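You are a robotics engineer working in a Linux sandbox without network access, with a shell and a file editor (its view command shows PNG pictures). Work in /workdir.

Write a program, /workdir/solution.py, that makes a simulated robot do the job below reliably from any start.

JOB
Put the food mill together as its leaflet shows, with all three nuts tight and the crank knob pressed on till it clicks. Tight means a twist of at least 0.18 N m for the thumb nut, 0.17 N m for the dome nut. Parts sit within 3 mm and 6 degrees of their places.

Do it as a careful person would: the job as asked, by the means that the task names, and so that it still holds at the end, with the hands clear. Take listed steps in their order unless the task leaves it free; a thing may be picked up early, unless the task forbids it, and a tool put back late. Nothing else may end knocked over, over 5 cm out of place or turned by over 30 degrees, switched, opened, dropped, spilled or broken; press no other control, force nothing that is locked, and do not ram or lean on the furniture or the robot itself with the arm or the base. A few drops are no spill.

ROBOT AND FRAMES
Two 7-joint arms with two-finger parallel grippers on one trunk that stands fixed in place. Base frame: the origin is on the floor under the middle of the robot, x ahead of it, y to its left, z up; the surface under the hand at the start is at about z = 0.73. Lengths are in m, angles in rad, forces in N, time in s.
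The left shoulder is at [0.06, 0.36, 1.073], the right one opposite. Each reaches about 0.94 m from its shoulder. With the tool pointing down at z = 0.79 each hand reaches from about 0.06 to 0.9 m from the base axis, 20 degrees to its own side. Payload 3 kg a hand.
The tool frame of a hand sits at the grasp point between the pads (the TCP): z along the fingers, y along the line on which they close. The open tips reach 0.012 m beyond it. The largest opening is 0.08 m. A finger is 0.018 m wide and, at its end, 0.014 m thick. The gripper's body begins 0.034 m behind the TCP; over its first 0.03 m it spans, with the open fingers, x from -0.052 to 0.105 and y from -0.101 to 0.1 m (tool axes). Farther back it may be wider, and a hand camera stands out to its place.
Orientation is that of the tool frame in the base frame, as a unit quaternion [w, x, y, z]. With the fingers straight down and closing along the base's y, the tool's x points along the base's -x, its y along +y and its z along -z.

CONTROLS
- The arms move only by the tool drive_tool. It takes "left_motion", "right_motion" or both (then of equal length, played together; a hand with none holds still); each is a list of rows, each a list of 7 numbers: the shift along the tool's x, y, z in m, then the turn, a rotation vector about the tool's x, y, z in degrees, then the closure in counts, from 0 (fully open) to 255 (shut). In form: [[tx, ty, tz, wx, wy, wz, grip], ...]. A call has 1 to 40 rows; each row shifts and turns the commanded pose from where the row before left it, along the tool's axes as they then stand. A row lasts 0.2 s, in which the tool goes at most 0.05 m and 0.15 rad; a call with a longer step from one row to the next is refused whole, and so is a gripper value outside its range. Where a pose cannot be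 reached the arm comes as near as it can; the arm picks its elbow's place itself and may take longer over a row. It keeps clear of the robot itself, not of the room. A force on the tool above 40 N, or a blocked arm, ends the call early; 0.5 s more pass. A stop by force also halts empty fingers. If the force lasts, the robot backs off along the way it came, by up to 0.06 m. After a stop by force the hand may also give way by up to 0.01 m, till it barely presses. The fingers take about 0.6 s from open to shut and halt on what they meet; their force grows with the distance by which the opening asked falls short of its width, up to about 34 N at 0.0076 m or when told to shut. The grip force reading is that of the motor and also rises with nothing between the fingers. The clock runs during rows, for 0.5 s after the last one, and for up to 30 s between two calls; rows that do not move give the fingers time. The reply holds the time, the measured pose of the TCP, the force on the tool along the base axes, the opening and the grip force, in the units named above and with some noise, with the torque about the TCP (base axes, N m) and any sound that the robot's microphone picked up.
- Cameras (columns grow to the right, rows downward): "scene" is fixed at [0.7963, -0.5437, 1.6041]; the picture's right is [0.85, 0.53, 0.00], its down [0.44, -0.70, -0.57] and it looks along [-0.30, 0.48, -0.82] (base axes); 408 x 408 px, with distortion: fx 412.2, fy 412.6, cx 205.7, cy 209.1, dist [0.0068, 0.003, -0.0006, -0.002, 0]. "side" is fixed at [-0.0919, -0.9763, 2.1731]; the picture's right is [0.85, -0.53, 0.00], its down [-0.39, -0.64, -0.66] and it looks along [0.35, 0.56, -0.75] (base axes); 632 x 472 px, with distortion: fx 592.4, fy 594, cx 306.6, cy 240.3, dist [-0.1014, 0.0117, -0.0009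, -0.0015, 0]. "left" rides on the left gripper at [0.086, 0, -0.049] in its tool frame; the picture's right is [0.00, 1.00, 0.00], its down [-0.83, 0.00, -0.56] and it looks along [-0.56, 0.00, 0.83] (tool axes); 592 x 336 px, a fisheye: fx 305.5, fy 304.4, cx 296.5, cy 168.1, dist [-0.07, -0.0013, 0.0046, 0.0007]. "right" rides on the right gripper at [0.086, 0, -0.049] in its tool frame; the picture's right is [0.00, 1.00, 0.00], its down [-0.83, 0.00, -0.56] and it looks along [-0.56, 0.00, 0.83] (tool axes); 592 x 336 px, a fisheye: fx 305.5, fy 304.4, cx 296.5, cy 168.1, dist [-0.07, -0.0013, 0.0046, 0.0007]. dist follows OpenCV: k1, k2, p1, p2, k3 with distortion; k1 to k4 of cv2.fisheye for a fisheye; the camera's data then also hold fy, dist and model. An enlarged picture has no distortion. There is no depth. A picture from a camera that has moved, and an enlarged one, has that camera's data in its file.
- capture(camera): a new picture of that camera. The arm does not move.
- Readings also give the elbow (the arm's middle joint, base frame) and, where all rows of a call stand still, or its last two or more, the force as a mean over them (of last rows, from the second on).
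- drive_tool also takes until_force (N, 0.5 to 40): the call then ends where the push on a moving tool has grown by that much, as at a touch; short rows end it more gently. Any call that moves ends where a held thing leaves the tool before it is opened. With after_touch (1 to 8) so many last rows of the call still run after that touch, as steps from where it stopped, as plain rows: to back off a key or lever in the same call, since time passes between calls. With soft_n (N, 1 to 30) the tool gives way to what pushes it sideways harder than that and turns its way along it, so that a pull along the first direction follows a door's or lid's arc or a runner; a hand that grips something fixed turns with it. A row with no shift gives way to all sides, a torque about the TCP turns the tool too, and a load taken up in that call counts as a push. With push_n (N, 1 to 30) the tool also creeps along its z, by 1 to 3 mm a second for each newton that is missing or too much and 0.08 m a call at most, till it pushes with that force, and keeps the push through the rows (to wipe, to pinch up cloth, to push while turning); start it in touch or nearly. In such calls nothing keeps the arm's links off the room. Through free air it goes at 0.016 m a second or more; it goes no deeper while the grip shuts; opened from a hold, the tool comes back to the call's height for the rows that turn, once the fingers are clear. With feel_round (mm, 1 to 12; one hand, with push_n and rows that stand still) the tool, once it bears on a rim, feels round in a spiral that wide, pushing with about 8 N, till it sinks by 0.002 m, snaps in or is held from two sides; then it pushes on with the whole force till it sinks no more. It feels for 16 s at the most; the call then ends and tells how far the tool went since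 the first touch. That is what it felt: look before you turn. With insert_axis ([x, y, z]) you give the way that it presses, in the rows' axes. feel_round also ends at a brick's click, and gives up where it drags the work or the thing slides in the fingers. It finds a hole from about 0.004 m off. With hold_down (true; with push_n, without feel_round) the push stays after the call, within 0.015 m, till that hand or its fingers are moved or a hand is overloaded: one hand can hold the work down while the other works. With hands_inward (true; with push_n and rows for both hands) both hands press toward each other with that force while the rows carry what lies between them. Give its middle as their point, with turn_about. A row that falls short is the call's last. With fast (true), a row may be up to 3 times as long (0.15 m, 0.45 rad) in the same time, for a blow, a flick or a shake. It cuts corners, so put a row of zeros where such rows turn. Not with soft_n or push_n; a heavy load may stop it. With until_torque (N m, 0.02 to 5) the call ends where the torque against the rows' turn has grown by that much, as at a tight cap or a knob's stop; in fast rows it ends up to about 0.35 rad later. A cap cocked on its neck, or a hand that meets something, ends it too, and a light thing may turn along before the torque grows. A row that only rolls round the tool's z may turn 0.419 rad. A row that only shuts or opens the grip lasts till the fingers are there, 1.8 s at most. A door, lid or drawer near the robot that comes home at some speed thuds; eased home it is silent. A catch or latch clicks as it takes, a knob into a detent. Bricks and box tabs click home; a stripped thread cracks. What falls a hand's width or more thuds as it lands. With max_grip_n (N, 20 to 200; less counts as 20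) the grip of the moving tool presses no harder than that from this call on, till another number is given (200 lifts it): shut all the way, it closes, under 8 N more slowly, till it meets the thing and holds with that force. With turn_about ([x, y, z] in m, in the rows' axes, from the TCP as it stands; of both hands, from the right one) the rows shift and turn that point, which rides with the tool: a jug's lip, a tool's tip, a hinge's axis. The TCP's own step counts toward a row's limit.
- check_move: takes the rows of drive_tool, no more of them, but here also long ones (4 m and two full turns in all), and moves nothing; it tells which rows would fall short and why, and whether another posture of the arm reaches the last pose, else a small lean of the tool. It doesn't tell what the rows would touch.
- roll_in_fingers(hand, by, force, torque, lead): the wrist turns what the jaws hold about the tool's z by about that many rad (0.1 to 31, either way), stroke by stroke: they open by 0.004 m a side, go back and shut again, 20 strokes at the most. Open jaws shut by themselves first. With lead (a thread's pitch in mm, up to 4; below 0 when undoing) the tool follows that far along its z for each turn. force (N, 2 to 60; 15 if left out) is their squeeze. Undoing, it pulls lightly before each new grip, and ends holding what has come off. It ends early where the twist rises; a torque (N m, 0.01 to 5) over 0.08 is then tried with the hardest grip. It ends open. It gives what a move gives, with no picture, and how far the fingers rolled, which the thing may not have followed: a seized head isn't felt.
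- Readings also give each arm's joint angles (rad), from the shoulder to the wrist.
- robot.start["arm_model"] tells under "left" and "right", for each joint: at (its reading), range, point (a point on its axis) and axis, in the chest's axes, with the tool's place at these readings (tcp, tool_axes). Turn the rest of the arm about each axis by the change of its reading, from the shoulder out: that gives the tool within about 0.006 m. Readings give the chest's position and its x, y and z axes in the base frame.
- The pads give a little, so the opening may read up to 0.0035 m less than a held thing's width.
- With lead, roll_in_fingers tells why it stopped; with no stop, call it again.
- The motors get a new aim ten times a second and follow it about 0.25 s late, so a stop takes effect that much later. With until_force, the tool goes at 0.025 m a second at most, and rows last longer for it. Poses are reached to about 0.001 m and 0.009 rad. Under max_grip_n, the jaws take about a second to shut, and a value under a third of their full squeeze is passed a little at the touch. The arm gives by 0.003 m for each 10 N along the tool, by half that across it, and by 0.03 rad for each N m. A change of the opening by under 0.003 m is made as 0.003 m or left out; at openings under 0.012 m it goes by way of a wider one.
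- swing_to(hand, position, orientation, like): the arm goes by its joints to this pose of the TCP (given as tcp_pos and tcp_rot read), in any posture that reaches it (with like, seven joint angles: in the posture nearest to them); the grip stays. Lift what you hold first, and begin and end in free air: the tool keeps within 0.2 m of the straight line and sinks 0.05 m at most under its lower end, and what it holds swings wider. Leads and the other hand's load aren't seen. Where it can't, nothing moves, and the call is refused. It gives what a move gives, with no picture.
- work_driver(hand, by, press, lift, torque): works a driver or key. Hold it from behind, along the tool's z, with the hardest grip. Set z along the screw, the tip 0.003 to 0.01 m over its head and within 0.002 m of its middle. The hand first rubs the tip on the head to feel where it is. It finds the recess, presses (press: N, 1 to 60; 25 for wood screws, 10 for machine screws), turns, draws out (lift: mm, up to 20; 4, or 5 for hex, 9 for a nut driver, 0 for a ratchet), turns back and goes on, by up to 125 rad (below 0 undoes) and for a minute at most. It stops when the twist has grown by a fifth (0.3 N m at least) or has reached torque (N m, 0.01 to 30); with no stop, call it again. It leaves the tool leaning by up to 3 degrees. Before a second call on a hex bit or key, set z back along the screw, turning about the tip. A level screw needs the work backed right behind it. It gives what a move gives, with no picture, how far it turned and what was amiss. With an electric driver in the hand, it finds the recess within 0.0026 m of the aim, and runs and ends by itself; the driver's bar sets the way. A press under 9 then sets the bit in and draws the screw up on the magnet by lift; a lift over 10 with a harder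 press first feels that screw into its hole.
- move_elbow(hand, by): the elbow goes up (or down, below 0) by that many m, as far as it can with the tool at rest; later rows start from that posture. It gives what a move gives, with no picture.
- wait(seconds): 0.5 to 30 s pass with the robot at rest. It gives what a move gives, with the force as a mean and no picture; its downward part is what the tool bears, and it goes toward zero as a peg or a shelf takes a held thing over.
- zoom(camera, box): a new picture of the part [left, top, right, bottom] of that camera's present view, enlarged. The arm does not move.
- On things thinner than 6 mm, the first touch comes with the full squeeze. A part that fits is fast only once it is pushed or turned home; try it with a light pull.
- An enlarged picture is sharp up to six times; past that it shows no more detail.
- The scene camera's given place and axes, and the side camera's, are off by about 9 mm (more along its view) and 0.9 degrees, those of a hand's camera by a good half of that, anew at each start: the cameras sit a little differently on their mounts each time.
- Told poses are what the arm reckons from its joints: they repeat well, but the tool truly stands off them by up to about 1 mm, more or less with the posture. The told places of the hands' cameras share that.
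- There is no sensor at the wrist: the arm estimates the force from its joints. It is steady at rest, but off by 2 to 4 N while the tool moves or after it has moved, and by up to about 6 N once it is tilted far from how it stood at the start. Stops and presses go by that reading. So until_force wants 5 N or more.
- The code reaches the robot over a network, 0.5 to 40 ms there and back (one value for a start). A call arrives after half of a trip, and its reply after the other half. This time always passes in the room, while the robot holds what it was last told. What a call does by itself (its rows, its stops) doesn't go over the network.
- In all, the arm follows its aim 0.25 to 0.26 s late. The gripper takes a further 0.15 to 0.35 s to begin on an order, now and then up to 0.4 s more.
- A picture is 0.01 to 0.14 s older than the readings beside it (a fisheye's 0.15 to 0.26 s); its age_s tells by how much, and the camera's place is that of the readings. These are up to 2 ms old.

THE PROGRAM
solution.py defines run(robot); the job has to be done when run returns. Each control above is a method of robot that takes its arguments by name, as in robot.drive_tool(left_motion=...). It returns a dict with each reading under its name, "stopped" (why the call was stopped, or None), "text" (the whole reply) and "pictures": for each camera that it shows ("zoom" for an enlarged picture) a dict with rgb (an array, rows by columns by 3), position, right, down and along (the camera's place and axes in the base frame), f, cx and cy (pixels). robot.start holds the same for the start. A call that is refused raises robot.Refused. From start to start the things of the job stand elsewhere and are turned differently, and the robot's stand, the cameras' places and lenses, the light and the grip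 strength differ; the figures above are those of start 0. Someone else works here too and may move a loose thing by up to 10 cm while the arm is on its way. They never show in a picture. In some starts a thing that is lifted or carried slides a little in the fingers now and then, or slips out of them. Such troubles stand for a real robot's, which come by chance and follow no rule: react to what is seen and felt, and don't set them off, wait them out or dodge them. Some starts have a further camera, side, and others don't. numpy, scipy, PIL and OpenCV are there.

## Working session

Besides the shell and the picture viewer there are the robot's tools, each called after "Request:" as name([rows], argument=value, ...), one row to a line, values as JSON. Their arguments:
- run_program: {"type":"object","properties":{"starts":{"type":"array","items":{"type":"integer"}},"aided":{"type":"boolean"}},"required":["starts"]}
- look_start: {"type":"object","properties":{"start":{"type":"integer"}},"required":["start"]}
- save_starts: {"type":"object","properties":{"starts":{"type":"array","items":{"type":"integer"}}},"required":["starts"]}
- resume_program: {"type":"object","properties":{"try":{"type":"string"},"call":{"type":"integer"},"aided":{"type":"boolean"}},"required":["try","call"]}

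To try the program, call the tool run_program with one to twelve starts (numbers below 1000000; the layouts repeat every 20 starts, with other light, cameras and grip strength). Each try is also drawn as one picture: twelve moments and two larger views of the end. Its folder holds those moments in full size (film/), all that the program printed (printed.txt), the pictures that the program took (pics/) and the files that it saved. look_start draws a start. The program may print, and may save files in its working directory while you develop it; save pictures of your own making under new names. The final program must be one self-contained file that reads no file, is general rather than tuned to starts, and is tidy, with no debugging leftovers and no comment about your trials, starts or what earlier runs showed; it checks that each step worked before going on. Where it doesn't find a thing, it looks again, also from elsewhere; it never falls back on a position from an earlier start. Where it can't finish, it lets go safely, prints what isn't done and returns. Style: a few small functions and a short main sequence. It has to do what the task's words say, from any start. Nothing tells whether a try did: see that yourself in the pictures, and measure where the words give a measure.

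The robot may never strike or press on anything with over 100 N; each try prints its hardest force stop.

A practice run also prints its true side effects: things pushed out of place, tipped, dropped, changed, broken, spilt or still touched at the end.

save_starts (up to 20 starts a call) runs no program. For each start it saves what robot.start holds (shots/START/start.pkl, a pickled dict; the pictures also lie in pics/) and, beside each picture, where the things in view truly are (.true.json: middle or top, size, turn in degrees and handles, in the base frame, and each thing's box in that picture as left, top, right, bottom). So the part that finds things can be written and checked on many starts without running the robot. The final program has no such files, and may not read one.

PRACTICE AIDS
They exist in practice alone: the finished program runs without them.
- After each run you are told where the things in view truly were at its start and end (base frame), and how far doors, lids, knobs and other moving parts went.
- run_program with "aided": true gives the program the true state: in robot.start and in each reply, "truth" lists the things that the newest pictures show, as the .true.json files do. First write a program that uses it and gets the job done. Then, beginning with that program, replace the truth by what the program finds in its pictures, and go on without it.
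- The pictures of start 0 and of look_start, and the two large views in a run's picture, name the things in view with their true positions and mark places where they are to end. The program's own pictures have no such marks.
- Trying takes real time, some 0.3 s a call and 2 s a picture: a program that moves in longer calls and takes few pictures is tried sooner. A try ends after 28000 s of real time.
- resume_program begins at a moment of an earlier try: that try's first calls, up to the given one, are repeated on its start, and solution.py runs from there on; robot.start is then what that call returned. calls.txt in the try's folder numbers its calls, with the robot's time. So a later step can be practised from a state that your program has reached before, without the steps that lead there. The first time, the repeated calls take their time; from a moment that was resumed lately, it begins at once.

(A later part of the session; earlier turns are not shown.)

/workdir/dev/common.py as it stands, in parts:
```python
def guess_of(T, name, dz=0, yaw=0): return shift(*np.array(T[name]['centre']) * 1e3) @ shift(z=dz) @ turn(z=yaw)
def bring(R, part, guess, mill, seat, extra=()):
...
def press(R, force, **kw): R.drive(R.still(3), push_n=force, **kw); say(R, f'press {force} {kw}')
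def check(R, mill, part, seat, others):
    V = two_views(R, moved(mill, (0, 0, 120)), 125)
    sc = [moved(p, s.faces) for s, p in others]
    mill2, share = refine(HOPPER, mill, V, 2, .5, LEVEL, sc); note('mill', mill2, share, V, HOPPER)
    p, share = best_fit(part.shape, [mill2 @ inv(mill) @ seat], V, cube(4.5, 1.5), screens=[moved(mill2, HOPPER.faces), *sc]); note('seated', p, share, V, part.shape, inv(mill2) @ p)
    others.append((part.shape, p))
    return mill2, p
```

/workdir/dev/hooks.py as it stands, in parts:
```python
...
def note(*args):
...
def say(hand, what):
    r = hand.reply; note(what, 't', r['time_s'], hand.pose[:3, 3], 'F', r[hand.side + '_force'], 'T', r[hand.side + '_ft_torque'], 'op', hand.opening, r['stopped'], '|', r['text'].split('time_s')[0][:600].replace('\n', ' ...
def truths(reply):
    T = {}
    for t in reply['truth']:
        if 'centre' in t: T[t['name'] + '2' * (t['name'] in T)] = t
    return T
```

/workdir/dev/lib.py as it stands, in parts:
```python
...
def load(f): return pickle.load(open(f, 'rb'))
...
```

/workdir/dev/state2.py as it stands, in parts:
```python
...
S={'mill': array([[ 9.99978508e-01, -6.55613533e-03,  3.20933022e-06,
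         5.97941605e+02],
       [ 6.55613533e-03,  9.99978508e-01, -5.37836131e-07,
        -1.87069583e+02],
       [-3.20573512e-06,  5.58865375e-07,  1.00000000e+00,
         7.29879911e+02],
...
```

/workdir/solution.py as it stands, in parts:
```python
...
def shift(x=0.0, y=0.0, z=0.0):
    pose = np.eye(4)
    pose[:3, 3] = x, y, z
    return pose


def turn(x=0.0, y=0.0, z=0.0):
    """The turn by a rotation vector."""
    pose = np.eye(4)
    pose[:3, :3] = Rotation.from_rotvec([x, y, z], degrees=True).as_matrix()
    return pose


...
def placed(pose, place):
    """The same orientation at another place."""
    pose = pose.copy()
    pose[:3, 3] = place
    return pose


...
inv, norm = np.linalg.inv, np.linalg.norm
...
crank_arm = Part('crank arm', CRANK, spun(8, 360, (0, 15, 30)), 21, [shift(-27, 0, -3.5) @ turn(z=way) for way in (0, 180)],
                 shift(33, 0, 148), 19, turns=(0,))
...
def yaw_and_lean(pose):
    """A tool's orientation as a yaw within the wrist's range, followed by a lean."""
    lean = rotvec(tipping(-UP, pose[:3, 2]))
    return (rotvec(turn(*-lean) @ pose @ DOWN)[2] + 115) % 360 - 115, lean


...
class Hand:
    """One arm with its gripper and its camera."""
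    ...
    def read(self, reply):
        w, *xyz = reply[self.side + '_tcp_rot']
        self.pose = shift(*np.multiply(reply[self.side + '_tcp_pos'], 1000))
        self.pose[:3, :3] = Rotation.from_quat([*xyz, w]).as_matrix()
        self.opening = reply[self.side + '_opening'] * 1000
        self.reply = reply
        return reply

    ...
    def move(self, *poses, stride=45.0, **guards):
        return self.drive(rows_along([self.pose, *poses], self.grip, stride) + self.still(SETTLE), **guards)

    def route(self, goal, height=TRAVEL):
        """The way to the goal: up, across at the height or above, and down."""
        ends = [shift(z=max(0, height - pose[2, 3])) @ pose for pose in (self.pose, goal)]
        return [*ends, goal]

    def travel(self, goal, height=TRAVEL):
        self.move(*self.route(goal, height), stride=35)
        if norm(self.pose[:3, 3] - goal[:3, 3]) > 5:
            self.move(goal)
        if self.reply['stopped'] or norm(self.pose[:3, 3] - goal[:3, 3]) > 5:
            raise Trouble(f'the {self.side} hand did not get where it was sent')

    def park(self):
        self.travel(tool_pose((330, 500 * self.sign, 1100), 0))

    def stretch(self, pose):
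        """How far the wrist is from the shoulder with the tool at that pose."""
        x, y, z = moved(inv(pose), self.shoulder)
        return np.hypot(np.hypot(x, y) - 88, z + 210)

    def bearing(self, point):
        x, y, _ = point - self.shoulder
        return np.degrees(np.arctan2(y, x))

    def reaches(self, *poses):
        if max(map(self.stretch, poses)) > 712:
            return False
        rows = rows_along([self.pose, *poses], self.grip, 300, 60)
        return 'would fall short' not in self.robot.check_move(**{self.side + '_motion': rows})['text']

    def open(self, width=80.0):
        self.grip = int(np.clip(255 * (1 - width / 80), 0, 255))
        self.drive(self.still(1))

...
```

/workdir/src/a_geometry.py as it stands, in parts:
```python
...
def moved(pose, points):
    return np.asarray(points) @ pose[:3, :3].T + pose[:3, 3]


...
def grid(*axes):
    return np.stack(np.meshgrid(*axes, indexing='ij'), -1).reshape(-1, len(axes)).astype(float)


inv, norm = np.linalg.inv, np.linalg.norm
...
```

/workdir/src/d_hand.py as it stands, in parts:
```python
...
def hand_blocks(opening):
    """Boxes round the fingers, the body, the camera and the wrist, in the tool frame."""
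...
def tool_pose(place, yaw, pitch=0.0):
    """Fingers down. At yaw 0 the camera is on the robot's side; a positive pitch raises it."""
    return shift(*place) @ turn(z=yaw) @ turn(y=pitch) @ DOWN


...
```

View /workdir/v/a.png

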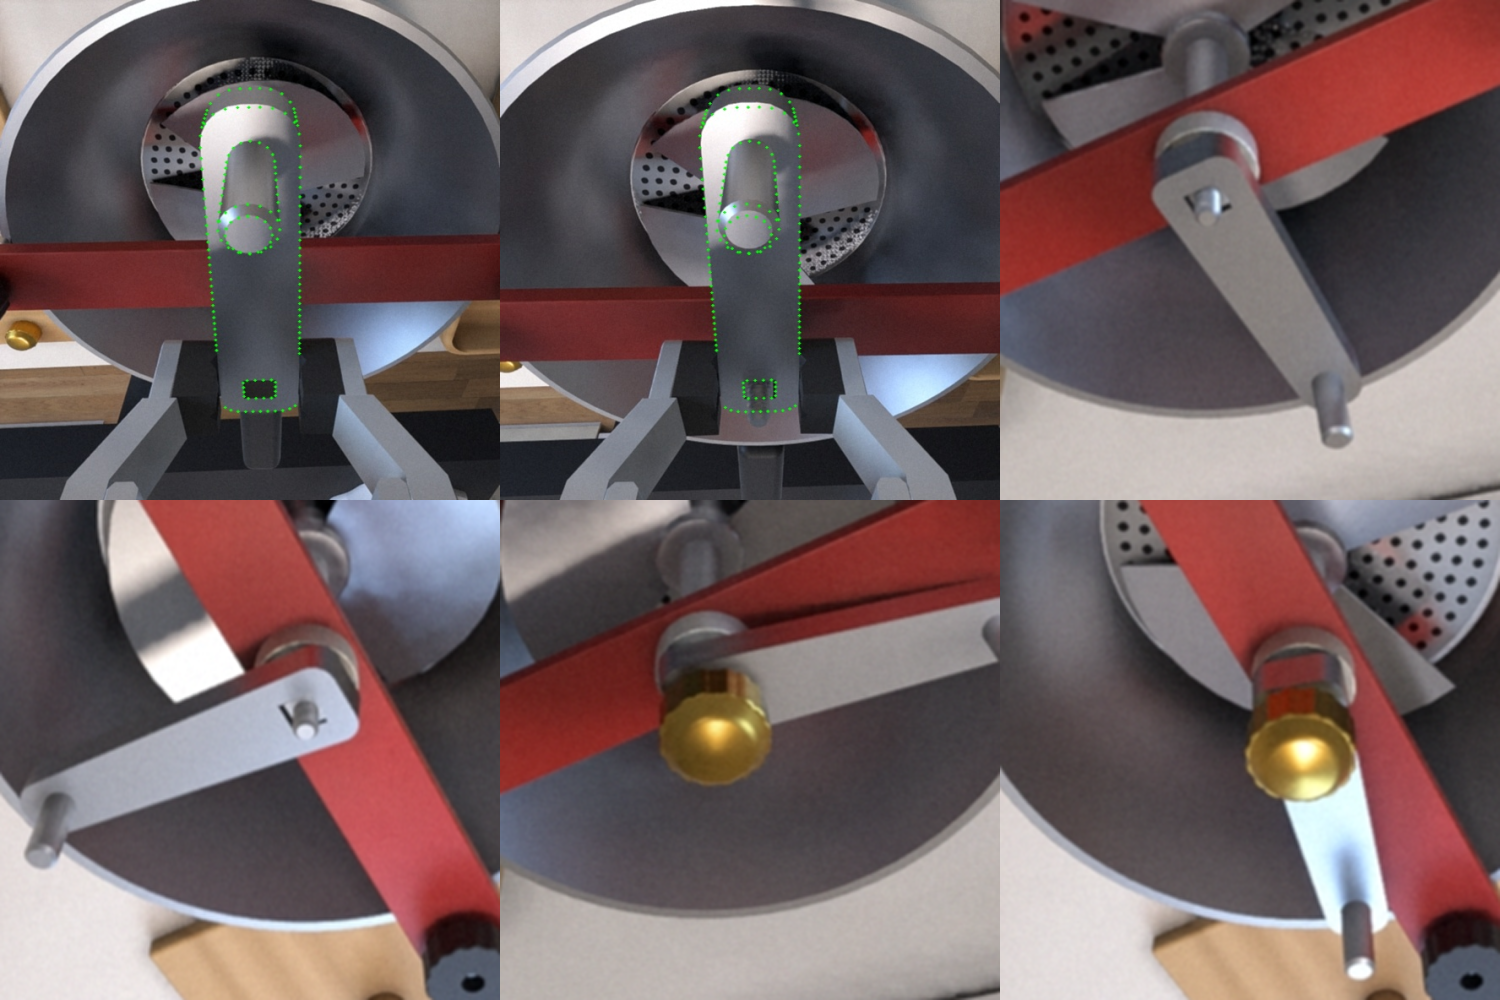

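```bash
cd /workdir/dev; cat > t3.py <<'EOF'
from lib import *
def pts(opening):
    out=[]
    for b in hand_blocks(opening):
        g=grid(*[np.linspace(lo,hi,max(2,int((hi-lo)/4)+1)) for lo,hi in b.reshape(3,2)])
        on=np.isclose(g,b[0::2]).any(1)|np.isclose(g,b[1::2]).any(1); out.append(g[on])
    return np.concatenate(out)
PL,PR=pts(0),pts(39)
for theta in (20,30,40,45,50):
    row=[]
    for rt in (72,):
      L=tool_pose((-rt,0,149),0,-(90-theta)); tree=cKDTree(moved(L,PL))
      for a in (0,20,30,35,40,45,55):
        d=min(tree.query(moved(tool_pose((0,0,z),180+s*a),PR))[0].min() for s in (-1,1) for z in (161.7,167))
        row.append(round(d,1))
    print(theta,row, 'tip',moved(L,[(9,0,12),(-9,0,12)]).round(), 'cam',moved(L,[(106,0,-43)]).round())
EOF
python t3.py; grep -n "" ../runs/012_start2/calls.txt | sed -n '245,268p'
```

```text
20 [np.float64(43.6), np.float64(40.2), np.float64(32.0), np.float64(26.6), np.float64(22.0), np.float64(18.6), np.float64(15.1)] tip [[-64.   0. 136.]
 [-58.   0. 153.]] cam [[-149.    0.   64.]]
30 [np.float64(32.1), np.float64(29.8), np.float64(25.1), np.float64(19.7), np.float64(15.2), np.float64(12.4), np.float64(8.1)] tip [[-66.   0. 135.]
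 [-57.   0. 151.]] cam [[-162.    0.   79.]]
40 [np.float64(20.3), np.float64(18.0), np.float64(18.1), np.float64(13.0), np.float64(9.1), np.float64(5.8), np.float64(1.0)] tip [[-69.   0. 134.]
 [-57.   0. 148.]] cam [[-173.    0.   95.]]
45 [np.float64(14.4), np.float64(12.1), np.float64(13.3), np.float64(10.1), np.float64(5.8), np.float64(2.1), np.float64(0.7)] tip [[-70.   0. 134.]
 [-57.   0. 147.]] cam [[-177.    0.  104.]]
50 [np.float64(8.5), np.float64(6.3), np.float64(7.5), np.float64(6.9), np.float64(2.4), np.float64(1.3), np.float64(0.6)] tip [[-71.   0. 134.]
 [-57.   0. 146.]] cam [[-181.    0.  114.]]
245:245 684.8 s check_move
246:246 689.2 s drive_tool
247:247 689.2 s zoom
248:248 690.3 s check_move
249:249 691.5 s drive_tool
250:250 694.6 s drive_tool
251:251 694.6 s zoom
252:252 696.7 s drive_tool
253:253 699.3 s drive_tool
254:254 700.4 s drive_tool
255:255 702.6 s drive_tool
256:256 702.6 s zoom
257:257 706.9 s drive_tool
258:258 707.0 s zoom
259:259 708.9 s drive_tool
260:260 708.9 s zoom
261:261 711.1 s drive_tool
262:262 711.2 s zoom
263:263 739.3 s roll_in_fingers
264:264 739.3 s capture
265:265 739.4 s capture
266:266 768.3 s roll_in_fingers
267:267 768.4 s capture
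268:268 768.4 s capture
```

```bash
cd /workdir; cat > dev/e10.py <<'EOF'
def tr(R):
    T = truths(R.robot.capture(camera='scene')); T.update(truths(R.robot.capture(camera='left')))
    note('   truth', [(k[:9], t['centre'], t['yaw']) for k, t in T.items() if k.startswith(('dome', 'mill h', 'crank a'))])
def run(robot):
    R, L = hands = Hand(robot, 'right'), Hand(robot, 'left')
    R.mount, L.mount = S['R'], S['L']
    mill = shift(593.46, -192.7, 729.83) @ turn(z=-2.2)
    R.open(36)
    way = L.bearing(mill[:3, 3]); note('way', way)
    yaw0 = way + 180 + 28
    R.move(tool_pose(R.pose[:3, 3], yaw0)); say(R, 'turned')
    stop = placed(np.eye(4), mill[:3, 3]) @ turn(z=way) @ tool_pose((-74, 0, 150), 0, -55)
    L.open(0)
    near = stop @ shift(z=-70)
    note('reaches', L.reaches(*L.route(near, 1000), stop), L.stretch(stop))
    L.travel(near, 1000); say(L, 'near'); L.move(stop, stride=6, until_force=8); say(L, 'stop'); note(inv(stop) @ L.pose, L.reply['left_joint angles'], L.reply['left_elbow'])
    tr(R)
    for k in range(60):
        r = R.read(robot.roll_in_fingers(hand='right', by=1.0, force=15, torque=0.22, lead=1))
        note(k, r['time_s'], R.pose[:3, 3], round(yaw_and_lean(R.pose)[0] - yaw0), r['right_force'], r['left_force'], R.opening, r['stopped'], r['fingers rolled'], r['strokes'])
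        if k % 8 == 0: tr(R)
        if r['stopped']: break
        R.grip = int(255 * (1 - R.opening / 80))
        R.move(tool_pose(R.pose[:3, 3], yaw0))
    tr(R)
EOF
cat src/*.py dev/hooks.py dev/common.py dev/state2.py dev/e10.py > solution.py; python -c "import ast;ast.parse(open('solution.py').read())"
```

```text
(no output)
```

Request:
resume_program(try="012_start2", call=262, aided=true)

```text
start 2: the program ran to its end; ended at 1267 s after 113 calls; force stops 0; side effects: none; picture: runs/013_start2/film.png
truly, at the start (base frame, m): mill hopper middle [0.561, -0.188, 0.799], turned -89.0 degrees; sieve disc middle [0.675, 0.175, 0.757], turned 90.0 degrees; paddle rotor middle [0.675, 0.025, 0.797], turned -90.0 degrees; cross bar middle [0.575, 0.1, 0.751], turned -90.0 degrees; bearing bush middle [0.517, -0.025, 0.747], turned -149.0 degrees; crank arm middle [0.507, 0.194, 0.763], turned -70.0 degrees; thumb nut middle [0.405, 0.22, 0.74], turned -83.0 degrees; thumb nut middle [0.426, 0.112, 0.747], turned -106.0 degrees; dome nut middle [0.434, 0.012, 0.748], turned 4.0 degrees; crank knob middle [0.51, 0.055, 0.761], turned 90.0 degrees; shaker beaker middle [0.63, 0.32, 0.796], turned -90.0 degrees; sealing ring middle [0.527, 0.325, 0.75], turned 90.0 degrees; mixing wheel middle [0.442, 0.325, 0.754], turned 90.0 degrees; mill parts board middle [0.58, 0.1, 0.744], turned -90.0 degrees; shaker lid middle [0.527, 0.418, 0.766], turned 90.0 degrees; drying board middle [0.487, 0.37, 0.739], turned -90.0 degrees
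truly, at the end (base frame, m): mill hopper middle [0.558, -0.191, 0.799], turned -92.0 degrees; sieve disc middle [0.593, -0.194, 0.787], turned -36.0 degrees; paddle rotor middle [0.593, -0.194, 0.835], turned 58.0 degrees; cross bar middle [0.594, -0.193, 0.856], turned -92.0 degrees; bearing bush middle [0.593, -0.193, 0.86], turned -92.0 degrees; crank arm middle [0.562, -0.178, 0.883], turned 153.0 degrees; thumb nut middle [0.597, -0.093, 0.866], turned -49.0 degrees; thumb nut middle [0.59, -0.293, 0.866], turned -158.0 degrees; dome nut middle [0.592, -0.193, 0.887], turned 46.0 degrees; mill parts board middle [0.58, 0.1, 0.744], turned -90.0 degrees; wooden tray middle [0.56, -0.455, 0.747], turned -90.0 degrees; tea towel middle [0.538, -0.479, 0.759], its own corners [[0.687, -0.434, 0.737], [0.55, -0.457, 0.737], [0.418, -0.553, 0.748], [0.509, -0.492, 0.788]], 19% lying open; food mill leaflet middle [0.943, -0.244, 0.863], turned -103.0 degrees
```

```bash
cd /workdir; cat $(ls -d runs/0* | tail -1)/log.txt | cut -c1-260
```

```text
way -46.01
turned t 717.70 [ 593.4 -191.9  897.8] F [-1.7, -2.3, 0.4] T [0.14, -0.19, 0.12] op 36.10 None |  {}
reaches True 493.38
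near t 726.50 [503.1 -98.6 921.3] F [-1.7, 0.3, 2.2] T [0.3, -0.09, 0.18] op 0.00 None |  {}
stop t 730.90 [ 541.7 -138.4  879.8] F [-1.8, 0.2, 1.7] T [0.31, -0.04, 0.16] op 0.00 None |  {}
[ 0.61  0.47 -0.81]/[-0.  -0.  -0.2] [-1.196, -1.234, 1.946, 1.944, 2.513, 0.606, -1.506] [0.0179, 0.045, 1.1491]
   truth [('mill hopp', [0.558, -0.191, 0.799], -92.0), ('crank arm', [0.629, -0.194, 0.88], -1.0), ('dome nut', [0.595, -0.193, 0.893], -47.0)]
0 745.20 [ 593.4 -192.4  897.8] -56 [-1.6, -3.0, -0.1] [-0.1, -0.4, 1.6] 37.40 None 0.99 2
   truth [('mill hopp', [0.558, -0.191, 0.799], -92.0), ('crank arm', [0.609, -0.223, 0.88], -63.0), ('dome nut', [0.594, -0.192, 0.893], -109.0)]
1 754.90 [ 593.3 -192.4  897.4] -57 [-3.0, -2.9, 0.1] [-0.1, -0.2, 0.9] 38.50 None 0.99 1
2 764.80 [ 593.3 -192.4  897.4] -57 [-1.3, -2.7, -0.3] [0.5, 0.7, 0.9] 37.40 None 0.99 1
3 774.40 [ 593.3 -192.4  897.3] -57 [-1.2, -2.6, -0.2] [0.3, 1.0, 1.0] 38.30 None 0.99 1
4 793.30 [ 592.2 -193.8  896.5] -19 [-0.6, -3.2, 0.8] [-0.2, 1.7, 1.3] 37.40 None 0.99 2
5 801.90 [ 591.9 -193.9  897. ] -57 [-1.0, -1.7, -0.5] [-0.1, 1.2, 1.0] 38.50 None 0.99 1
6 811.80 [ 592.  -193.7  896.4] -57 [-1.1, -3.0, -1.6] [-0.9, 0.1, 0.5] 37.40 None 0.99 1
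7 821.40 [ 592.1 -193.5  896.7] -57 [-2.2, -1.4, -0.5] [-1.9, 0.5, 0.7] 38.50 None 0.99 1
8 831.40 [ 592.3 -193.6  896. ] -57 [-1.8, -2.3, 0.8] [-1.4, 0.8, -0.2] 37.40 None 0.99 1
   truth [('mill hopp', [0.558, -0.191, 0.799], -92.0), ('crank arm', [0.562, -0.177, 0.88], 153.0), ('dome nut', [0.593, -0.192, 0.892], 178.0)]
9 850.60 [ 591.7 -193.7  896.4] -10 [-0.7, -3.5, -0.1] [-2.1, 0.5, -0.5] 38.50 None 0.99 2
10 859.30 [ 592.3 -192.9  896.4] -57 [-1.8, -2.4, 0.7] [-1.7, 0.8, -0.5] 37.40 None 0.99 1
11 868.90 [ 592.7 -193.2  896.2] -57 [-2.0, -2.5, 0.0] [-0.2, 0.7, -0.8] 38.30 None 0.99 1
12 878.50 [ 592.4 -192.8  895.9] -57 [-1.2, -2.3, 0.6] [-0.8, 0.3, 0.2] 37.40 None 0.99 1
13 888.20 [ 592.5 -192.8  895.5] -57 [0.0, -1.9, -1.2] [-1.0, -0.3, -0.1] 38.50 None 0.99 1
14 906.70 [ 591.4 -193.4  896.2] -20 [-1.9, -2.2, 0.0] [-0.2, -0.1, -0.4] 37.40 None 0.99 2
15 915.60 [ 591.8 -193.6  895.5] -57 [-2.1, -2.5, 0.3] [0.6, -0.1, -0.4] 38.50 None 0.99 1
16 925.50 [ 592.1 -193.8  895.6] -57 [-2.7, -1.9, 0.5] [0.4, 0.6, 0.3] 37.40 None 0.99 1
   truth [('mill hopp', [0.558, -0.191, 0.799], -92.0), ('crank arm', [0.562, -0.177, 0.88], 152.0), ('dome nut', [0.592, -0.193, 0.891], 105.0)]
17 935.20 [ 592.  -193.4  895.4] -57 [-1.0, -1.1, -1.2] [0.5, 1.1, 0.7] 38.50 None 0.99 1
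18 945.10 [ 592.  -193.3  895.8] -57 [-1.9, -2.4, 0.7] [0.7, 0.3, 1.3] 37.40 None 0.99 1
19 954.80 [ 591.9 -193.7  895.6] -58 [-1.3, -3.3, 1.0] [0.3, -0.7, 0.9] 38.30 None 0.99 1
20 972.00 [ 591.4 -193.1  895.4] -52 [-1.0, -3.3, -1.7] [0.0, -1.0, 1.2] 37.40 None 0.99 2
21 981.70 [ 591.7 -193.2  895.2] -57 [-3.1, -2.5, -0.6] [0.0, -1.2, 1.2] 38.30 None 0.99 1
22 991.60 [ 591.7 -193.6  895.2] -57 [-3.3, -3.3, 0.7] [-0.5, -1.3, 0.5] 37.40 None 0.99 1
23 1001.20 [ 592.  -193.2  894.9] -57 [-1.2, -3.2, 2.4] [0.3, -1.1, -0.3] 38.30 None 0.99 1
24 1011.20 [ 591.6 -193.5  895.6] -58 [-2.5, -2.8, 1.3] [-0.4, -0.5, -0.2] 37.40 None 0.99 1
   truth [('mill hopp', [0.558, -0.191, 0.799], -92.0), ('crank arm', [0.561, -0.177, 0.88], 153.0), ('dome nut', [0.592, -0.193, 0.89], 34.0)]
25 1030.60 [ 592.1 -193.8  895.5] -14 [-0.9, -3.0, -0.9] [0.3, 0.1, 0.0] 38.10 None 0.99 2
26 1039.30 [ 592.4 -193.3  895.4] -57 [-2.4, -2.1, 0.7] [-0.6, 0.4, 0.2] 37.40 None 0.99 1
27 1048.90 [ 592.5 -193.3  895.4] -57 [-3.3, -2.5, 0.0] [-0.5, 0.7, 0.1] 38.30 None 0.99 1
28 1058.50 [ 592.6 -193.4  895.2] -57 [-3.0, -4.8, -0.5] [-0.1, 0.3, 0.2] 37.40 None 0.99 1
29 1068.70 [ 592.5 -193.5  895. ] -57 [-2.7, -3.0, 0.2] [-0.8, 0.2, 0.1] 38.30 None 0.99 1
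30 1087.60 [ 592.1 -193.1  895.6] -19 [-2.5, -1.3, 0.4] [-0.1, -0.2, 0.5] 37.40 None 0.99 2
31 1096.20 [ 592.6 -193.7  895. ] -57 [-1.5, -0.5, 0.0] [0.0, 0.0, 0.2] 38.30 None 0.99 1
32 1106.10 [ 592.2 -193.6  895.1] -57 [-2.6, -3.9, 1.2] [0.0, 0.0, -0.1] 37.40 None 0.99 1
   truth [('mill hopp', [0.558, -0.191, 0.799], -92.0), ('crank arm', [0.562, -0.177, 0.88], 153.0), ('dome nut', [0.592, -0.193, 0.888], -38.0)]
33 1115.80 [ 592.5 -193.2  894.8] -57 [-2.7, -1.8, 0.2] [-0.3, 0.5, 1.5] 38.30 None 0.99 1
34 1125.70 [ 592.4 -193.4  895. ] -58 [-2.9, -1.7, 0.0] [0.1, 1.3, 1.0] 37.40 None 0.99 1
35 1135.40 [ 592.5 -193.6  894.7] -57 [-2.2, -2.1, 0.4] [-0.4, 1.6, 0.9] 38.30 None 0.99 1
36 1152.60 [ 592.3 -193.1  894.8] -51 [-0.6, -0.2, 0.2] [0.5, 1.0, 0.5] 37.40 None 0.99 2
37 1162.00 [ 592.2 -193.5  894.9] -57 [-0.3, 0.3, -1.2] [-0.3, 0.8, 0.6] 38.30 None 0.99 1
38 1171.90 [ 591.8 -192.9  894.5] -57 [-0.9, -1.6, 0.4] [-0.7, 0.4, 0.9] 37.40 None 0.99 1
39 1181.50 [ 592.  -193.   894.1] -57 [-3.5, 0.7, 1.3] [0.3, 0.1, 1.0] 38.30 None 0.99 1
40 1191.50 [ 591.6 -193.4  894.3] -57 [-0.4, -2.3, -0.3] [0.4, 0.7, 0.5] 37.40 None 0.99 1
   truth [('mill hopp', [0.558, -0.191, 0.799], -92.0), ('crank arm', [0.562, -0.178, 0.882], 154.0), ('dome nut', [0.592, -0.193, 0.887], -110.0)]
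41 1201.50 [ 591.7 -193.7  894.3] -57 [-2.4, -0.3, -0.6] [0.7, 0.9, 0.3] 38.30 None 0.99 1
42 1220.00 [ 592.1 -194.5  894.3] -40 [-2.4, -2.2, 1.2] [0.5, 0.9, 0.1] 37.40 None 0.99 2
43 1237.80 [ 592.  -193.7  894.2] -21 [-1.7, -1.7, 1.4] [0.3, 1.3, 0.0] 38.50 None 0.99 2
44 1248.50 [ 591.7 -193.9  894.1] -57 [-2.8, -0.5, 2.6] [0.3, 1.7, 0.5] 38.50 None 0.99 1
45 1267.00 [ 591.7 -193.7  893.8] -12 [-0.8, -0.1, 0.3] [0.7, 1.2, 1.1] 38.50 the twist at the wrist rose to the torque asked for 0.79 2
   truth [('mill hopp', [0.558, -0.191, 0.799], -92.0), ('crank arm', [0.562, -0.178, 0.883], 153.0), ('dome nut', [0.592, -0.193, 0.887], 46.0)]
```

```bash
cd /workdir; tail -1 runs/013_start2/calls.txt; cat > dev/e11.py <<'EOF'
def tr(R):
    T = truths(R.robot.capture(camera='scene')); T.update(truths(R.robot.capture(camera='right')))
    note('   truth', [(k[:9], t['centre'], t['yaw']) for k, t in T.items() if k.startswith(('dome', 'mill h', 'crank'))])
def run(robot):
    R, L = hands = Hand(robot, 'right'), Hand(robot, 'left')
    R.mount, L.mount, T = S['R'], S['L'], S['T']
    mill = shift(593.46, -192.7, 729.83) @ turn(z=-2.2)
    L.grip = 255; R.grip = int(255 * (1 - R.opening / 80))
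    R.move(tool_pose(R.pose[:3, 3], 162))
    R.read(robot.roll_in_fingers(hand='right', by=1.0, force=15, torque=0.3, lead=1)); say(R, 'hard'); tr(R)
    R.move(tool_pose(R.pose[:3, 3], 162))
    L.move(L.pose @ shift(z=-70), stride=10); L.park(); say(L, 'parked')
    R.open(0); R.move(tool_pose(R.pose[:3, 3], 162 - 155)); R.open(40); say(R, 'back'); tr(R)
    R.move(shift(z=100) @ R.pose)
    others = [(p.shape, mill @ p.seat) for p in (cross_bar, bearing_bush, *thumb_nuts, dome_nut)]
    mill, crank = check(R, mill, crank_arm, mill @ crank_arm.seat, others)
    part = crank_knob
    seat = placed(mill, moved(crank, (34.8, 0, 21)))
    goal, held, a = bring(R, part, guess_of(T, part.name), mill, seat, [moved(p, s.points) for s, p in others])
    R.move(shift(z=part.entry + 3) @ goal, stride=10); say(R, 'above')
    R.move(shift(z=-4) @ goal, stride=1.5, until_force=7)
    say(R, 'down'); note('rel', R.pose[:3, 3] - goal[:3, 3]); tr(R)
    for f in (10, 15, 20, 25, 30):
        press(R, f); note('rel', R.pose[:3, 3] - goal[:3, 3]); tr(R)
        if 'click' in R.reply['text']: note(R.reply['text'][-600:]); break
    R.open(part.width + 10); R.move(shift(z=100) @ R.pose)
    mill, p = check(R, mill, part, seat, others); tr(R)
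EOF
cat src/*.py dev/hooks.py dev/common.py dev/state2.py dev/e11.py > solution.py; python -c "import ast;ast.parse(open('solution.py').read())"
```

```text
375 1267.1 s capture
```

Request:
resume_program(try="013_start2", call=375, aided=true)

```text
start 2: the program ran to its end; ended at 1355 s after 65 calls; force stops 0; side effects: none; picture: runs/014_start2/film.png
truly, at the start (base frame, m): mill hopper middle [0.561, -0.188, 0.799], turned -89.0 degrees; sieve disc middle [0.675, 0.175, 0.757], turned 90.0 degrees; paddle rotor middle [0.675, 0.025, 0.797], turned -90.0 degrees; cross bar middle [0.575, 0.1, 0.751], turned -90.0 degrees; bearing bush middle [0.517, -0.025, 0.747], turned -149.0 degrees; crank arm middle [0.507, 0.194, 0.763], turned -70.0 degrees; thumb nut middle [0.405, 0.22, 0.74], turned -83.0 degrees; thumb nut middle [0.426, 0.112, 0.747], turned -106.0 degrees; dome nut middle [0.434, 0.012, 0.748], turned 4.0 degrees; crank knob middle [0.51, 0.055, 0.761], turned 90.0 degrees; shaker beaker middle [0.63, 0.32, 0.796], turned -90.0 degrees; sealing ring middle [0.527, 0.325, 0.75], turned 90.0 degrees; mixing wheel middle [0.442, 0.325, 0.754], turned 90.0 degrees; mill parts board middle [0.58, 0.1, 0.744], turned -90.0 degrees; shaker lid middle [0.527, 0.418, 0.766], turned 90.0 degrees; drying board middle [0.487, 0.37, 0.739], turned -90.0 degrees
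truly, at the end (base frame, m): mill hopper middle [0.558, -0.191, 0.799], turned -92.0 degrees; sieve disc middle [0.593, -0.193, 0.787], turned -36.0 degrees; paddle rotor middle [0.594, -0.193, 0.835], turned -98.0 degrees; cross bar middle [0.594, -0.193, 0.856], turned -92.0 degrees; bearing bush middle [0.595, -0.193, 0.861], turned -92.0 degrees; crank arm middle [0.631, -0.194, 0.882], turned -3.0 degrees; thumb nut middle [0.597, -0.093, 0.866], turned -49.0 degrees; thumb nut middle [0.59, -0.293, 0.866], turned -158.0 degrees; dome nut middle [0.597, -0.192, 0.887], turned -118.0 degrees; crank knob middle [0.666, -0.196, 0.896], turned 75.0 degrees; spout cap middle [0.442, 0.41, 0.748], turned 90.0 degrees; goat cheese round middle [0.417, 0.623, 0.748], turned 90.0 degrees; tea towel middle [0.538, -0.479, 0.759], its own corners [[0.687, -0.434, 0.737], [0.55, -0.457, 0.737], [0.418, -0.553, 0.748], [0.509, -0.492, 0.788]], 19% lying open; wooden tray middle [0.56, -0.455, 0.747], turned -90.0 degrees; shaker lid middle [0.527, 0.418, 0.766], turned 90.0 degrees; mixing wheel middle [0.442, 0.325, 0.754], turned 90.0 degrees
```

```bash
cd /workdir; cat $(ls -d runs/0* | tail -1)/log.txt | cut -c1-330
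```

```text
hard t 1277.00 [ 591.5 -193.4  893.8] F [-2.6, -1.2, -2.1] T [0.29, -0.29, 0.2] op 37.40 None |  {'fingers rolled': 0.995, 'strokes': 1}
   truth [('mill hopp', [0.558, -0.191, 0.799], -92.0), ('crank arm', [0.562, -0.179, 0.883], 154.0), ('dome nut', [0.592, -0.194, 0.887], 38.0), ('crank kno', [0.51, 0.055, 0.761], 90.0)]
parked t 1288.40 [ 329.   499.7 1101. ] F [1.7, -0.1, 0.0] T [0.21, 0.17, 0.17] op 0.00 None |  {}
back t 1296.00 [ 591.6 -193.9  893.9] F [-2.0, -2.8, 1.6] T [0.34, -0.27, 0.1] op 40.00 None |  {}
   truth [('mill hopp', [0.558, -0.191, 0.799], -92.0), ('crank arm', [0.63, -0.195, 0.882], -2.0), ('dome nut', [0.596, -0.194, 0.887], -117.0), ('crank kno', [0.51, 0.055, 0.761], 90.0)]
mill [ 593.2  -192.91  729.77]/[-0.   0.  -2.1] 0.69 #1
seated [ 627.89 -195.1   877.69]/[ 0.7  2.3 -1.6] 0.85 [ 34.75  -0.92 147.92]/[0.6 2.3 0.5] #2
inspect crank knob [509.69  54.9  761.51]/[ 0.2 -0.2 13. ] 0.97 #3
plan 0.46 225 (np.float64(38.5745777073227), array([ 0.23, -0.17,  0.  ])) (np.float64(27.90611608468481), array([-0.,  0.,  0.]))
pregrasp crank knob [509.55  54.95 761.42]/[   0.4    0.3 -121.8] 0.99 [ 0.04 -0.14 -0.09]/[-0.1  0.1  4.6] #4
at grasp [ 0.31 -0.24 -0.08]/[-0.1 -0.3  0. ] None
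closed 26.40
in hand crank knob [508.91  54.52 790.02]/[   0.9    0.2 -125.9] 1.00 [ 0.75 -0.19  1.11]/[-0.  -1.1 -0.6] #5
in hand crank knob [ 663.22 -195.99  937.63]/[   0.4    0.1 -136.7] 1.00 [-0.06 -0.    0.19]/[ 0.  -0.1 -0.3] #6
above t 1334.10 [ 664.2 -196.5  940.8] F [-2.1, -1.6, -0.3] T [0.17, -0.29, 0.2] op 26.60 None |  {}
down t 1336.30 [ 664.5 -196.   934.9] F [-2.8, -2.1, -0.3] T [0.25, -0.28, 0.2] op 26.60 stopped in row 8 (right hand): the force on the tool changed by as much as was asked; the commanded pose now lies on the row's line, as far along as the tool got |  {'stopped in row 8 (right hand)': "the force on the tool changed by as much 
rel [ 0.62  0.18 17.27]
   truth [('mill hopp', [0.558, -0.191, 0.799], -92.0), ('crank arm', [0.63, -0.195, 0.882], -2.0), ('dome nut', [0.596, -0.194, 0.887], -117.0), ('crank kno', [0.665, -0.196, 0.915], 76.0)]
press 10 {} t 1337.50 [ 663.5 -196.7  922.2] F [-4.0, -1.4, 0.5] T [0.24, -0.43, 0.2] op 26.60 None |  {}
rel [-0.38 -0.52  4.57]
   truth [('mill hopp', [0.558, -0.191, 0.799], -92.0), ('crank arm', [0.629, -0.195, 0.882], -3.0), ('dome nut', [0.596, -0.194, 0.887], -118.0), ('crank kno', [0.664, -0.197, 0.903], 76.0)]
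press 15 {} t 1338.70 [ 665.2 -196.5  916.2] F [-3.2, -0.9, 13.0] T [0.17, -0.36, 0.27] op 26.60 None |  {}
rel [ 1.32 -0.32 -1.43]
   truth [('mill hopp', [0.558, -0.191, 0.799], -92.0), ('crank arm', [0.631, -0.195, 0.881], -3.0), ('dome nut', [0.598, -0.194, 0.887], -118.0), ('crank kno', [0.666, -0.197, 0.896], 76.0)]
press 20 {} t 1340.00 [ 666.4 -195.9  915.1] F [-0.4, -0.9, 17.4] T [0.15, -0.25, 0.16] op 26.60 None |  {'heard': 'snap'}
rel [ 2.52  0.28 -2.53]
   truth [('mill hopp', [0.558, -0.191, 0.799], -92.0), ('crank arm', [0.631, -0.194, 0.881], -3.0), ('dome nut', [0.598, -0.193, 0.887], -118.0), ('crank kno', [0.666, -0.196, 0.896], 75.0)]
press 25 {} t 1341.20 [ 666.9 -195.6  914.6] F [-0.4, -1.2, 24.6] T [0.19, -0.33, 0.2] op 26.60 None |  {}
rel [ 3.02  0.58 -3.03]
   truth [('mill hopp', [0.558, -0.191, 0.799], -92.0), ('crank arm', [0.631, -0.194, 0.881], -3.0), ('dome nut', [0.598, -0.192, 0.887], -118.0), ('crank kno', [0.667, -0.196, 0.895], 75.0)]
press 30 {} t 1342.50 [ 667.4 -195.2  914.1] F [-2.2, -1.8, 30.2] T [0.22, -0.33, 0.21] op 26.60 None |  {}
rel [ 3.52  0.98 -3.53]
   truth [('mill hopp', [0.558, -0.191, 0.799], -92.0), ('crank arm', [0.632, -0.194, 0.881], -3.0), ('dome nut', [0.598, -0.192, 0.887], -118.0), ('crank kno', [0.667, -0.196, 0.895], 75.0)]
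mill [ 593.5  -192.88  729.76]/[-0.  -0.  -2.1] 0.68 #7
seated [ 665.55 -196.    895.41]/[-0.1  2.6  9.2] 0.97 [ 72.12  -0.49 165.64]/[-0.1  2.6 11.3] #8
   truth [('mill hopp', [0.558, -0.191, 0.799], -92.0), ('crank arm', [0.631, -0.194, 0.882], -3.0), ('dome nut', [0.597, -0.192, 0.887], -118.0), ('crank kno', [0.666, -0.196, 0.896], 75.0)]
```

```bash
cd /workdir; tail -1 runs/014_start2/calls.txt; cat > dev/e12.py <<'EOF'
def tr(R, what):
    T = truths(R.robot.capture(camera='scene')); T.update(truths(R.robot.capture(camera='right')))
    note(what, R.reply['right_force'], [(k[:7], [round(c * 1e3) for c in t['centre']], t['yaw'], t['tilt']) for k, t in T.items() if k.startswith(('dome', 'mill h', 'crank', 'padd', 'sieve', 'bear'))])
def run(robot):
    R, L = hands = Hand(robot, 'right'), Hand(robot, 'left')
    R.mount, L.mount, T = S['R'], S['L'], S['T']
    tool = tool_pose((666, -196, 914.4), 28)
    R.open(40); R.travel(shift(z=40) @ tool); R.move(tool, stride=5); tr(R, 'start'); R.open(0); tr(R, 'shut')
    for dy in (-3, -6, -9, -12, -6, 0):
        R.move(shift(0, dy, 0) @ tool, stride=1.5); tr(R, f'dy {dy}')
    for dx, dz in ((-2, 2), (-4, 4), (-5, 5.5)):
        R.move(shift(dx, 0, dz) @ tool, stride=1); tr(R, f'lift {dz}')
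    R.open(40); R.move(shift(z=60) @ R.pose); tr(R, 'free')
EOF
cat src/*.py dev/hooks.py dev/common.py dev/state2.py dev/e12.py > solution.py
```

```text
440 1354.9 s capture
```

Request:
resume_program(try="014_start2", call=440, aided=true)

```text
start 2: the program ran to its end; ended at 1388 s after 39 calls; force stops 0; side effects: none; picture: runs/015_start2/film.png
truly, at the start (base frame, m): mill hopper middle [0.561, -0.188, 0.799], turned -89.0 degrees; sieve disc middle [0.675, 0.175, 0.757], turned 90.0 degrees; paddle rotor middle [0.675, 0.025, 0.797], turned -90.0 degrees; cross bar middle [0.575, 0.1, 0.751], turned -90.0 degrees; bearing bush middle [0.517, -0.025, 0.747], turned -149.0 degrees; crank arm middle [0.507, 0.194, 0.763], turned -70.0 degrees; thumb nut middle [0.405, 0.22, 0.74], turned -83.0 degrees; thumb nut middle [0.426, 0.112, 0.747], turned -106.0 degrees; dome nut middle [0.434, 0.012, 0.748], turned 4.0 degrees; crank knob middle [0.51, 0.055, 0.761], turned 90.0 degrees; shaker beaker middle [0.63, 0.32, 0.796], turned -90.0 degrees; sealing ring middle [0.527, 0.325, 0.75], turned 90.0 degrees; mixing wheel middle [0.442, 0.325, 0.754], turned 90.0 degrees; mill parts board middle [0.58, 0.1, 0.744], turned -90.0 degrees; shaker lid middle [0.527, 0.418, 0.766], turned 90.0 degrees; drying board middle [0.487, 0.37, 0.739], turned -90.0 degrees
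truly, at the end (base frame, m): mill hopper middle [0.558, -0.191, 0.799], turned -92.0 degrees; sieve disc middle [0.593, -0.191, 0.787], turned -35.0 degrees; paddle rotor middle [0.594, -0.192, 0.835], turned -97.0 degrees; cross bar middle [0.594, -0.193, 0.856], turned -92.0 degrees; bearing bush middle [0.595, -0.192, 0.861], turned -94.0 degrees; crank arm middle [0.63, -0.194, 0.882], turned -2.0 degrees; thumb nut middle [0.597, -0.093, 0.866], turned -49.0 degrees; thumb nut middle [0.59, -0.293, 0.866], turned -158.0 degrees; dome nut middle [0.596, -0.193, 0.887], turned -117.0 degrees; crank knob middle [0.665, -0.195, 0.897], turned 79.0 degrees; food mill leaflet middle [0.943, -0.244, 0.863], turned -103.0 degrees; wooden tray middle [0.56, -0.455, 0.747], turned -90.0 degrees; spout cap middle [0.442, 0.41, 0.748], turned 90.0 degrees; tea towel middle [0.538, -0.479, 0.759], its own corners [[0.687, -0.434, 0.737], [0.55, -0.457, 0.737], [0.418, -0.553, 0.748], [0.509, -0.492, 0.788]], 19% lying open; goat cheese round middle [0.417, 0.623, 0.748], turned 90.0 degrees; mill parts board middle [0.58, 0.1, 0.744], turned -90.0 degrees
```

```bash
cd /workdir; cat $(ls -d runs/0* | tail -1)/log.txt | tr -d "'" | cut -c1-330
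```

```text
start [-1.5, -1.2, -0.1] [(mill ho, [558, -191, 799], -92.0, 0), (sieve d, [592, -193, 787], -36.0, 0), (paddle , [594, -193, 835], -98.0, 3), (bearing, [595, -193, 861], -92.0, 3), (crank a, [630, -194, 882], -3.0, 3), (dome nu, [597, -193, 887], -118.0, 3), (crank k, [665, -196, 896], 79.0, 3)]
shut [-1.6, -1.5, -0.2] [(mill ho, [558, -191, 799], -92.0, 0), (sieve d, [592, -193, 787], -36.0, 0), (paddle , [594, -193, 835], -98.0, 3), (bearing, [595, -193, 861], -92.0, 3), (crank a, [630, -195, 882], -3.0, 3), (dome nu, [597, -193, 887], -118.0, 3), (crank k, [665, -196, 896], 79.0, 3)]
dy -3 [0.0, -0.8, 2.0] [(mill ho, [558, -191, 799], -92.0, 0), (sieve d, [592, -193, 787], -36.0, 0), (paddle , [594, -194, 835], -100.0, 3), (bearing, [595, -193, 861], -91.0, 2), (crank a, [630, -196, 882], -4.0, 3), (dome nu, [597, -194, 887], -119.0, 3), (crank k, [665, -199, 896], 78.0, 3)]
dy -6 [-1.4, -1.5, -1.0] [(mill ho, [558, -191, 799], -92.0, 0), (sieve d, [592, -193, 787], -36.0, 0), (paddle , [594, -194, 835], -102.0, 3), (bearing, [595, -194, 861], -92.0, 3), (crank a, [630, -198, 882], -7.0, 3), (dome nu, [597, -194, 887], -122.0, 3), (crank k, [665, -202, 896], 79.0, 3)]
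dy -9 [-3.1, -1.0, -1.0] [(mill ho, [558, -191, 799], -92.0, 0), (sieve d, [592, -193, 787], -36.0, 0), (paddle , [594, -194, 835], -105.0, 3), (bearing, [595, -194, 861], -92.0, 3), (crank a, [630, -200, 882], -10.0, 3), (dome nu, [597, -194, 887], -125.0, 3), (crank k, [665, -206, 896], 78.0, 3)]
dy -12 [-5.2, -1.1, -0.9] [(mill ho, [558, -191, 799], -92.0, 0), (sieve d, [592, -193, 787], -36.0, 0), (paddle , [594, -194, 835], -107.0, 3), (bearing, [595, -194, 861], -92.0, 3), (crank a, [630, -201, 882], -12.0, 3), (dome nu, [597, -194, 887], -127.0, 3), (crank k, [665, -208, 896], 78.0, 3)]
dy -6 [-5.3, -2.7, -0.1] [(mill ho, [558, -191, 799], -92.0, 0), (sieve d, [592, -193, 787], -36.0, 0), (paddle , [595, -193, 835], -105.0, 3), (bearing, [595, -193, 861], -92.0, 3), (crank a, [631, -199, 882], -10.0, 3), (dome nu, [598, -193, 887], -125.0, 3), (crank k, [665, -204, 896], 78.0, 3)]
dy 0 [-4.2, -3.1, -1.0] [(mill ho, [558, -191, 799], -92.0, 0), (sieve d, [592, -193, 787], -36.0, 0), (paddle , [594, -193, 835], -99.0, 3), (bearing, [595, -192, 861], -92.0, 3), (crank a, [631, -194, 882], -3.0, 3), (dome nu, [597, -192, 887], -119.0, 3), (crank k, [666, -196, 896], 78.0, 3)]
lift 2 [-1.6, -3.1, -3.7] [(mill ho, [558, -191, 799], -92.0, 0), (sieve d, [592, -192, 787], -36.0, 0), (paddle , [594, -192, 836], -99.0, 2), (bearing, [595, -193, 860], -92.0, 0), (crank a, [629, -195, 883], -3.0, 2), (dome nu, [595, -193, 888], -118.0, 2), (crank k, [664, -197, 898], 78.0, 2)]
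lift 4 [-1.4, -1.9, -3.5] [(mill ho, [558, -191, 799], -92.0, 0), (sieve d, [593, -191, 787], -35.0, 0), (paddle , [593, -191, 836], -98.0, 1), (bearing, [593, -192, 860], -98.0, 0), (crank a, [627, -194, 884], -3.0, 1), (dome nu, [593, -193, 888], -118.0, 1), (crank k, [661, -196, 900], 78.0, 1)]
lift 5.5 [-1.1, -1.7, -2.9] [(mill ho, [558, -191, 799], -92.0, 0), (sieve d, [593, -191, 787], -35.0, 0), (paddle , [593, -192, 838], -98.0, 1), (bearing, [593, -192, 860], -98.0, 0), (crank a, [627, -194, 886], -2.0, 1), (dome nu, [593, -193, 890], -118.0, 1), (crank k, [661, -196, 902], 78.0, 1)]
free [-0.2, -2.9, 0.2] [(mill ho, [558, -191, 799], -92.0, 0), (sieve d, [593, -191, 787], -35.0, 0), (paddle , [594, -192, 835], -97.0, 2), (bearing, [595, -192, 861], -94.0, 2), (crank a, [630, -194, 882], -2.0, 2), (dome nu, [596, -193, 887], -117.0, 2), (crank k, [665, -195, 897], 79.0, 2)]
```

```bash
cd /workdir/dev; cat > t4.py <<'EOF'
from lib import *
import json
def shot(s):
    T={}
    for j in sorted(glob.glob(f'/workdir/shots/{s}/pics/*.true.json')):
        J=json.load(open(j))
        for t in (J if isinstance(J,list) else J.get('things',J)):
            if 'centre' in t: T[(t['name'],tuple(t['centre']))]=t
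    return list(T.values())
if __name__=='__main__':
  for s in range(20):
    T=shot(s); row=[]
    for n in ('mill hopper','sieve disc','paddle rotor','cross bar','bearing bush','thumb nut','crank arm','dome nut','crank knob'):
        for t in T:
            if t['name']==n:
                c=np.array(t['centre'])*1e3
                if n=='mill hopper': c=moved(shift(*c)@turn(z=t['yaw']+90),(36,0,0))
                r,l=norm(c[:2]-(60,-360)),norm(c[:2]-(60,360))
                if n=='mill hopper': row.append(f'H R{r:.0f} L{l:.0f}')
                elif r>760 or t['tilt']>8: row.append(f"{n.split()[-1] if n[0] in 'spcb' else n.split()[0]} R{r:.0f} L{l:.0f} t{t['tilt']}")
    print(s,' | '.join(row))
EOF
python t4.py
```

```text
0 H R567 L828 | disc R783 L658 t0 | thumb R646 L386 t24 | knob R593 L593 t84
1 H R523 L690 | disc R779 L532 t0 | bush R496 L538 t180 | thumb R715 L270 t25
2 H R564 L767 | disc R815 L642 t0 | thumb R675 L372 t25
3 H R463 L796 | arm R598 L409 t15 | dome R398 L474 t30
4 H R602 L843 | disc R822 L703 t0 | arm R780 L544 t0
5 H R682 L808 | disc R886 L679 t0 | rotor R795 L723 t0 | bar R761 L603 t0 | thumb R784 L437 t0 | arm R767 L519 t0
6 H R526 L692 | disc R779 L532 t0 | thumb R611 L288 t90 | arm R766 L369 t0 | dome R491 L359 t180
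7 H R480 L698 | arm R694 L368 t15
8 H R563 L817 | disc R779 L635 t0 | thumb R468 L516 t90
9 H R615 L789 | disc R865 L678 t0 | rotor R779 L731 t0 | thumb R569 L500 t24 | arm R835 L524 t0 | knob R656 L578 t84
10 H R471 L745 | rotor R618 L616 t20 | thumb R676 L404 t50 | arm R542 L438 t30 | dome R497 L351 t180 | knob R502 L526 t84
11 H R491 L675 | bush R468 L474 t55 | thumb R706 L230 t90 | dome R531 L296 t27
12 H R522 L841 | thumb R494 L437 t22 | knob R499 L602 t84
13 H R463 L701 | disc R815 L642 t0 | dome R706 L365 t31
14 H R511 L735 | arm R674 L369 t16 | knob R542 L486 t84
15 H R571 L776 | disc R815 L642 t0 | thumb R747 L406 t149 | knob R630 L557 t84
16 H R598 L873
17 H R365 L702 | dome R514 L312 t32 | knob R451 L489 t83
18 H R476 L713 | thumb R679 L309 t49
19 H R687 L764 | disc R919 L670 t0 | rotor R823 L705 t0 | bar R796 L587 t0 | arm R809 L478 t18 | dome R911 L566 t44
```

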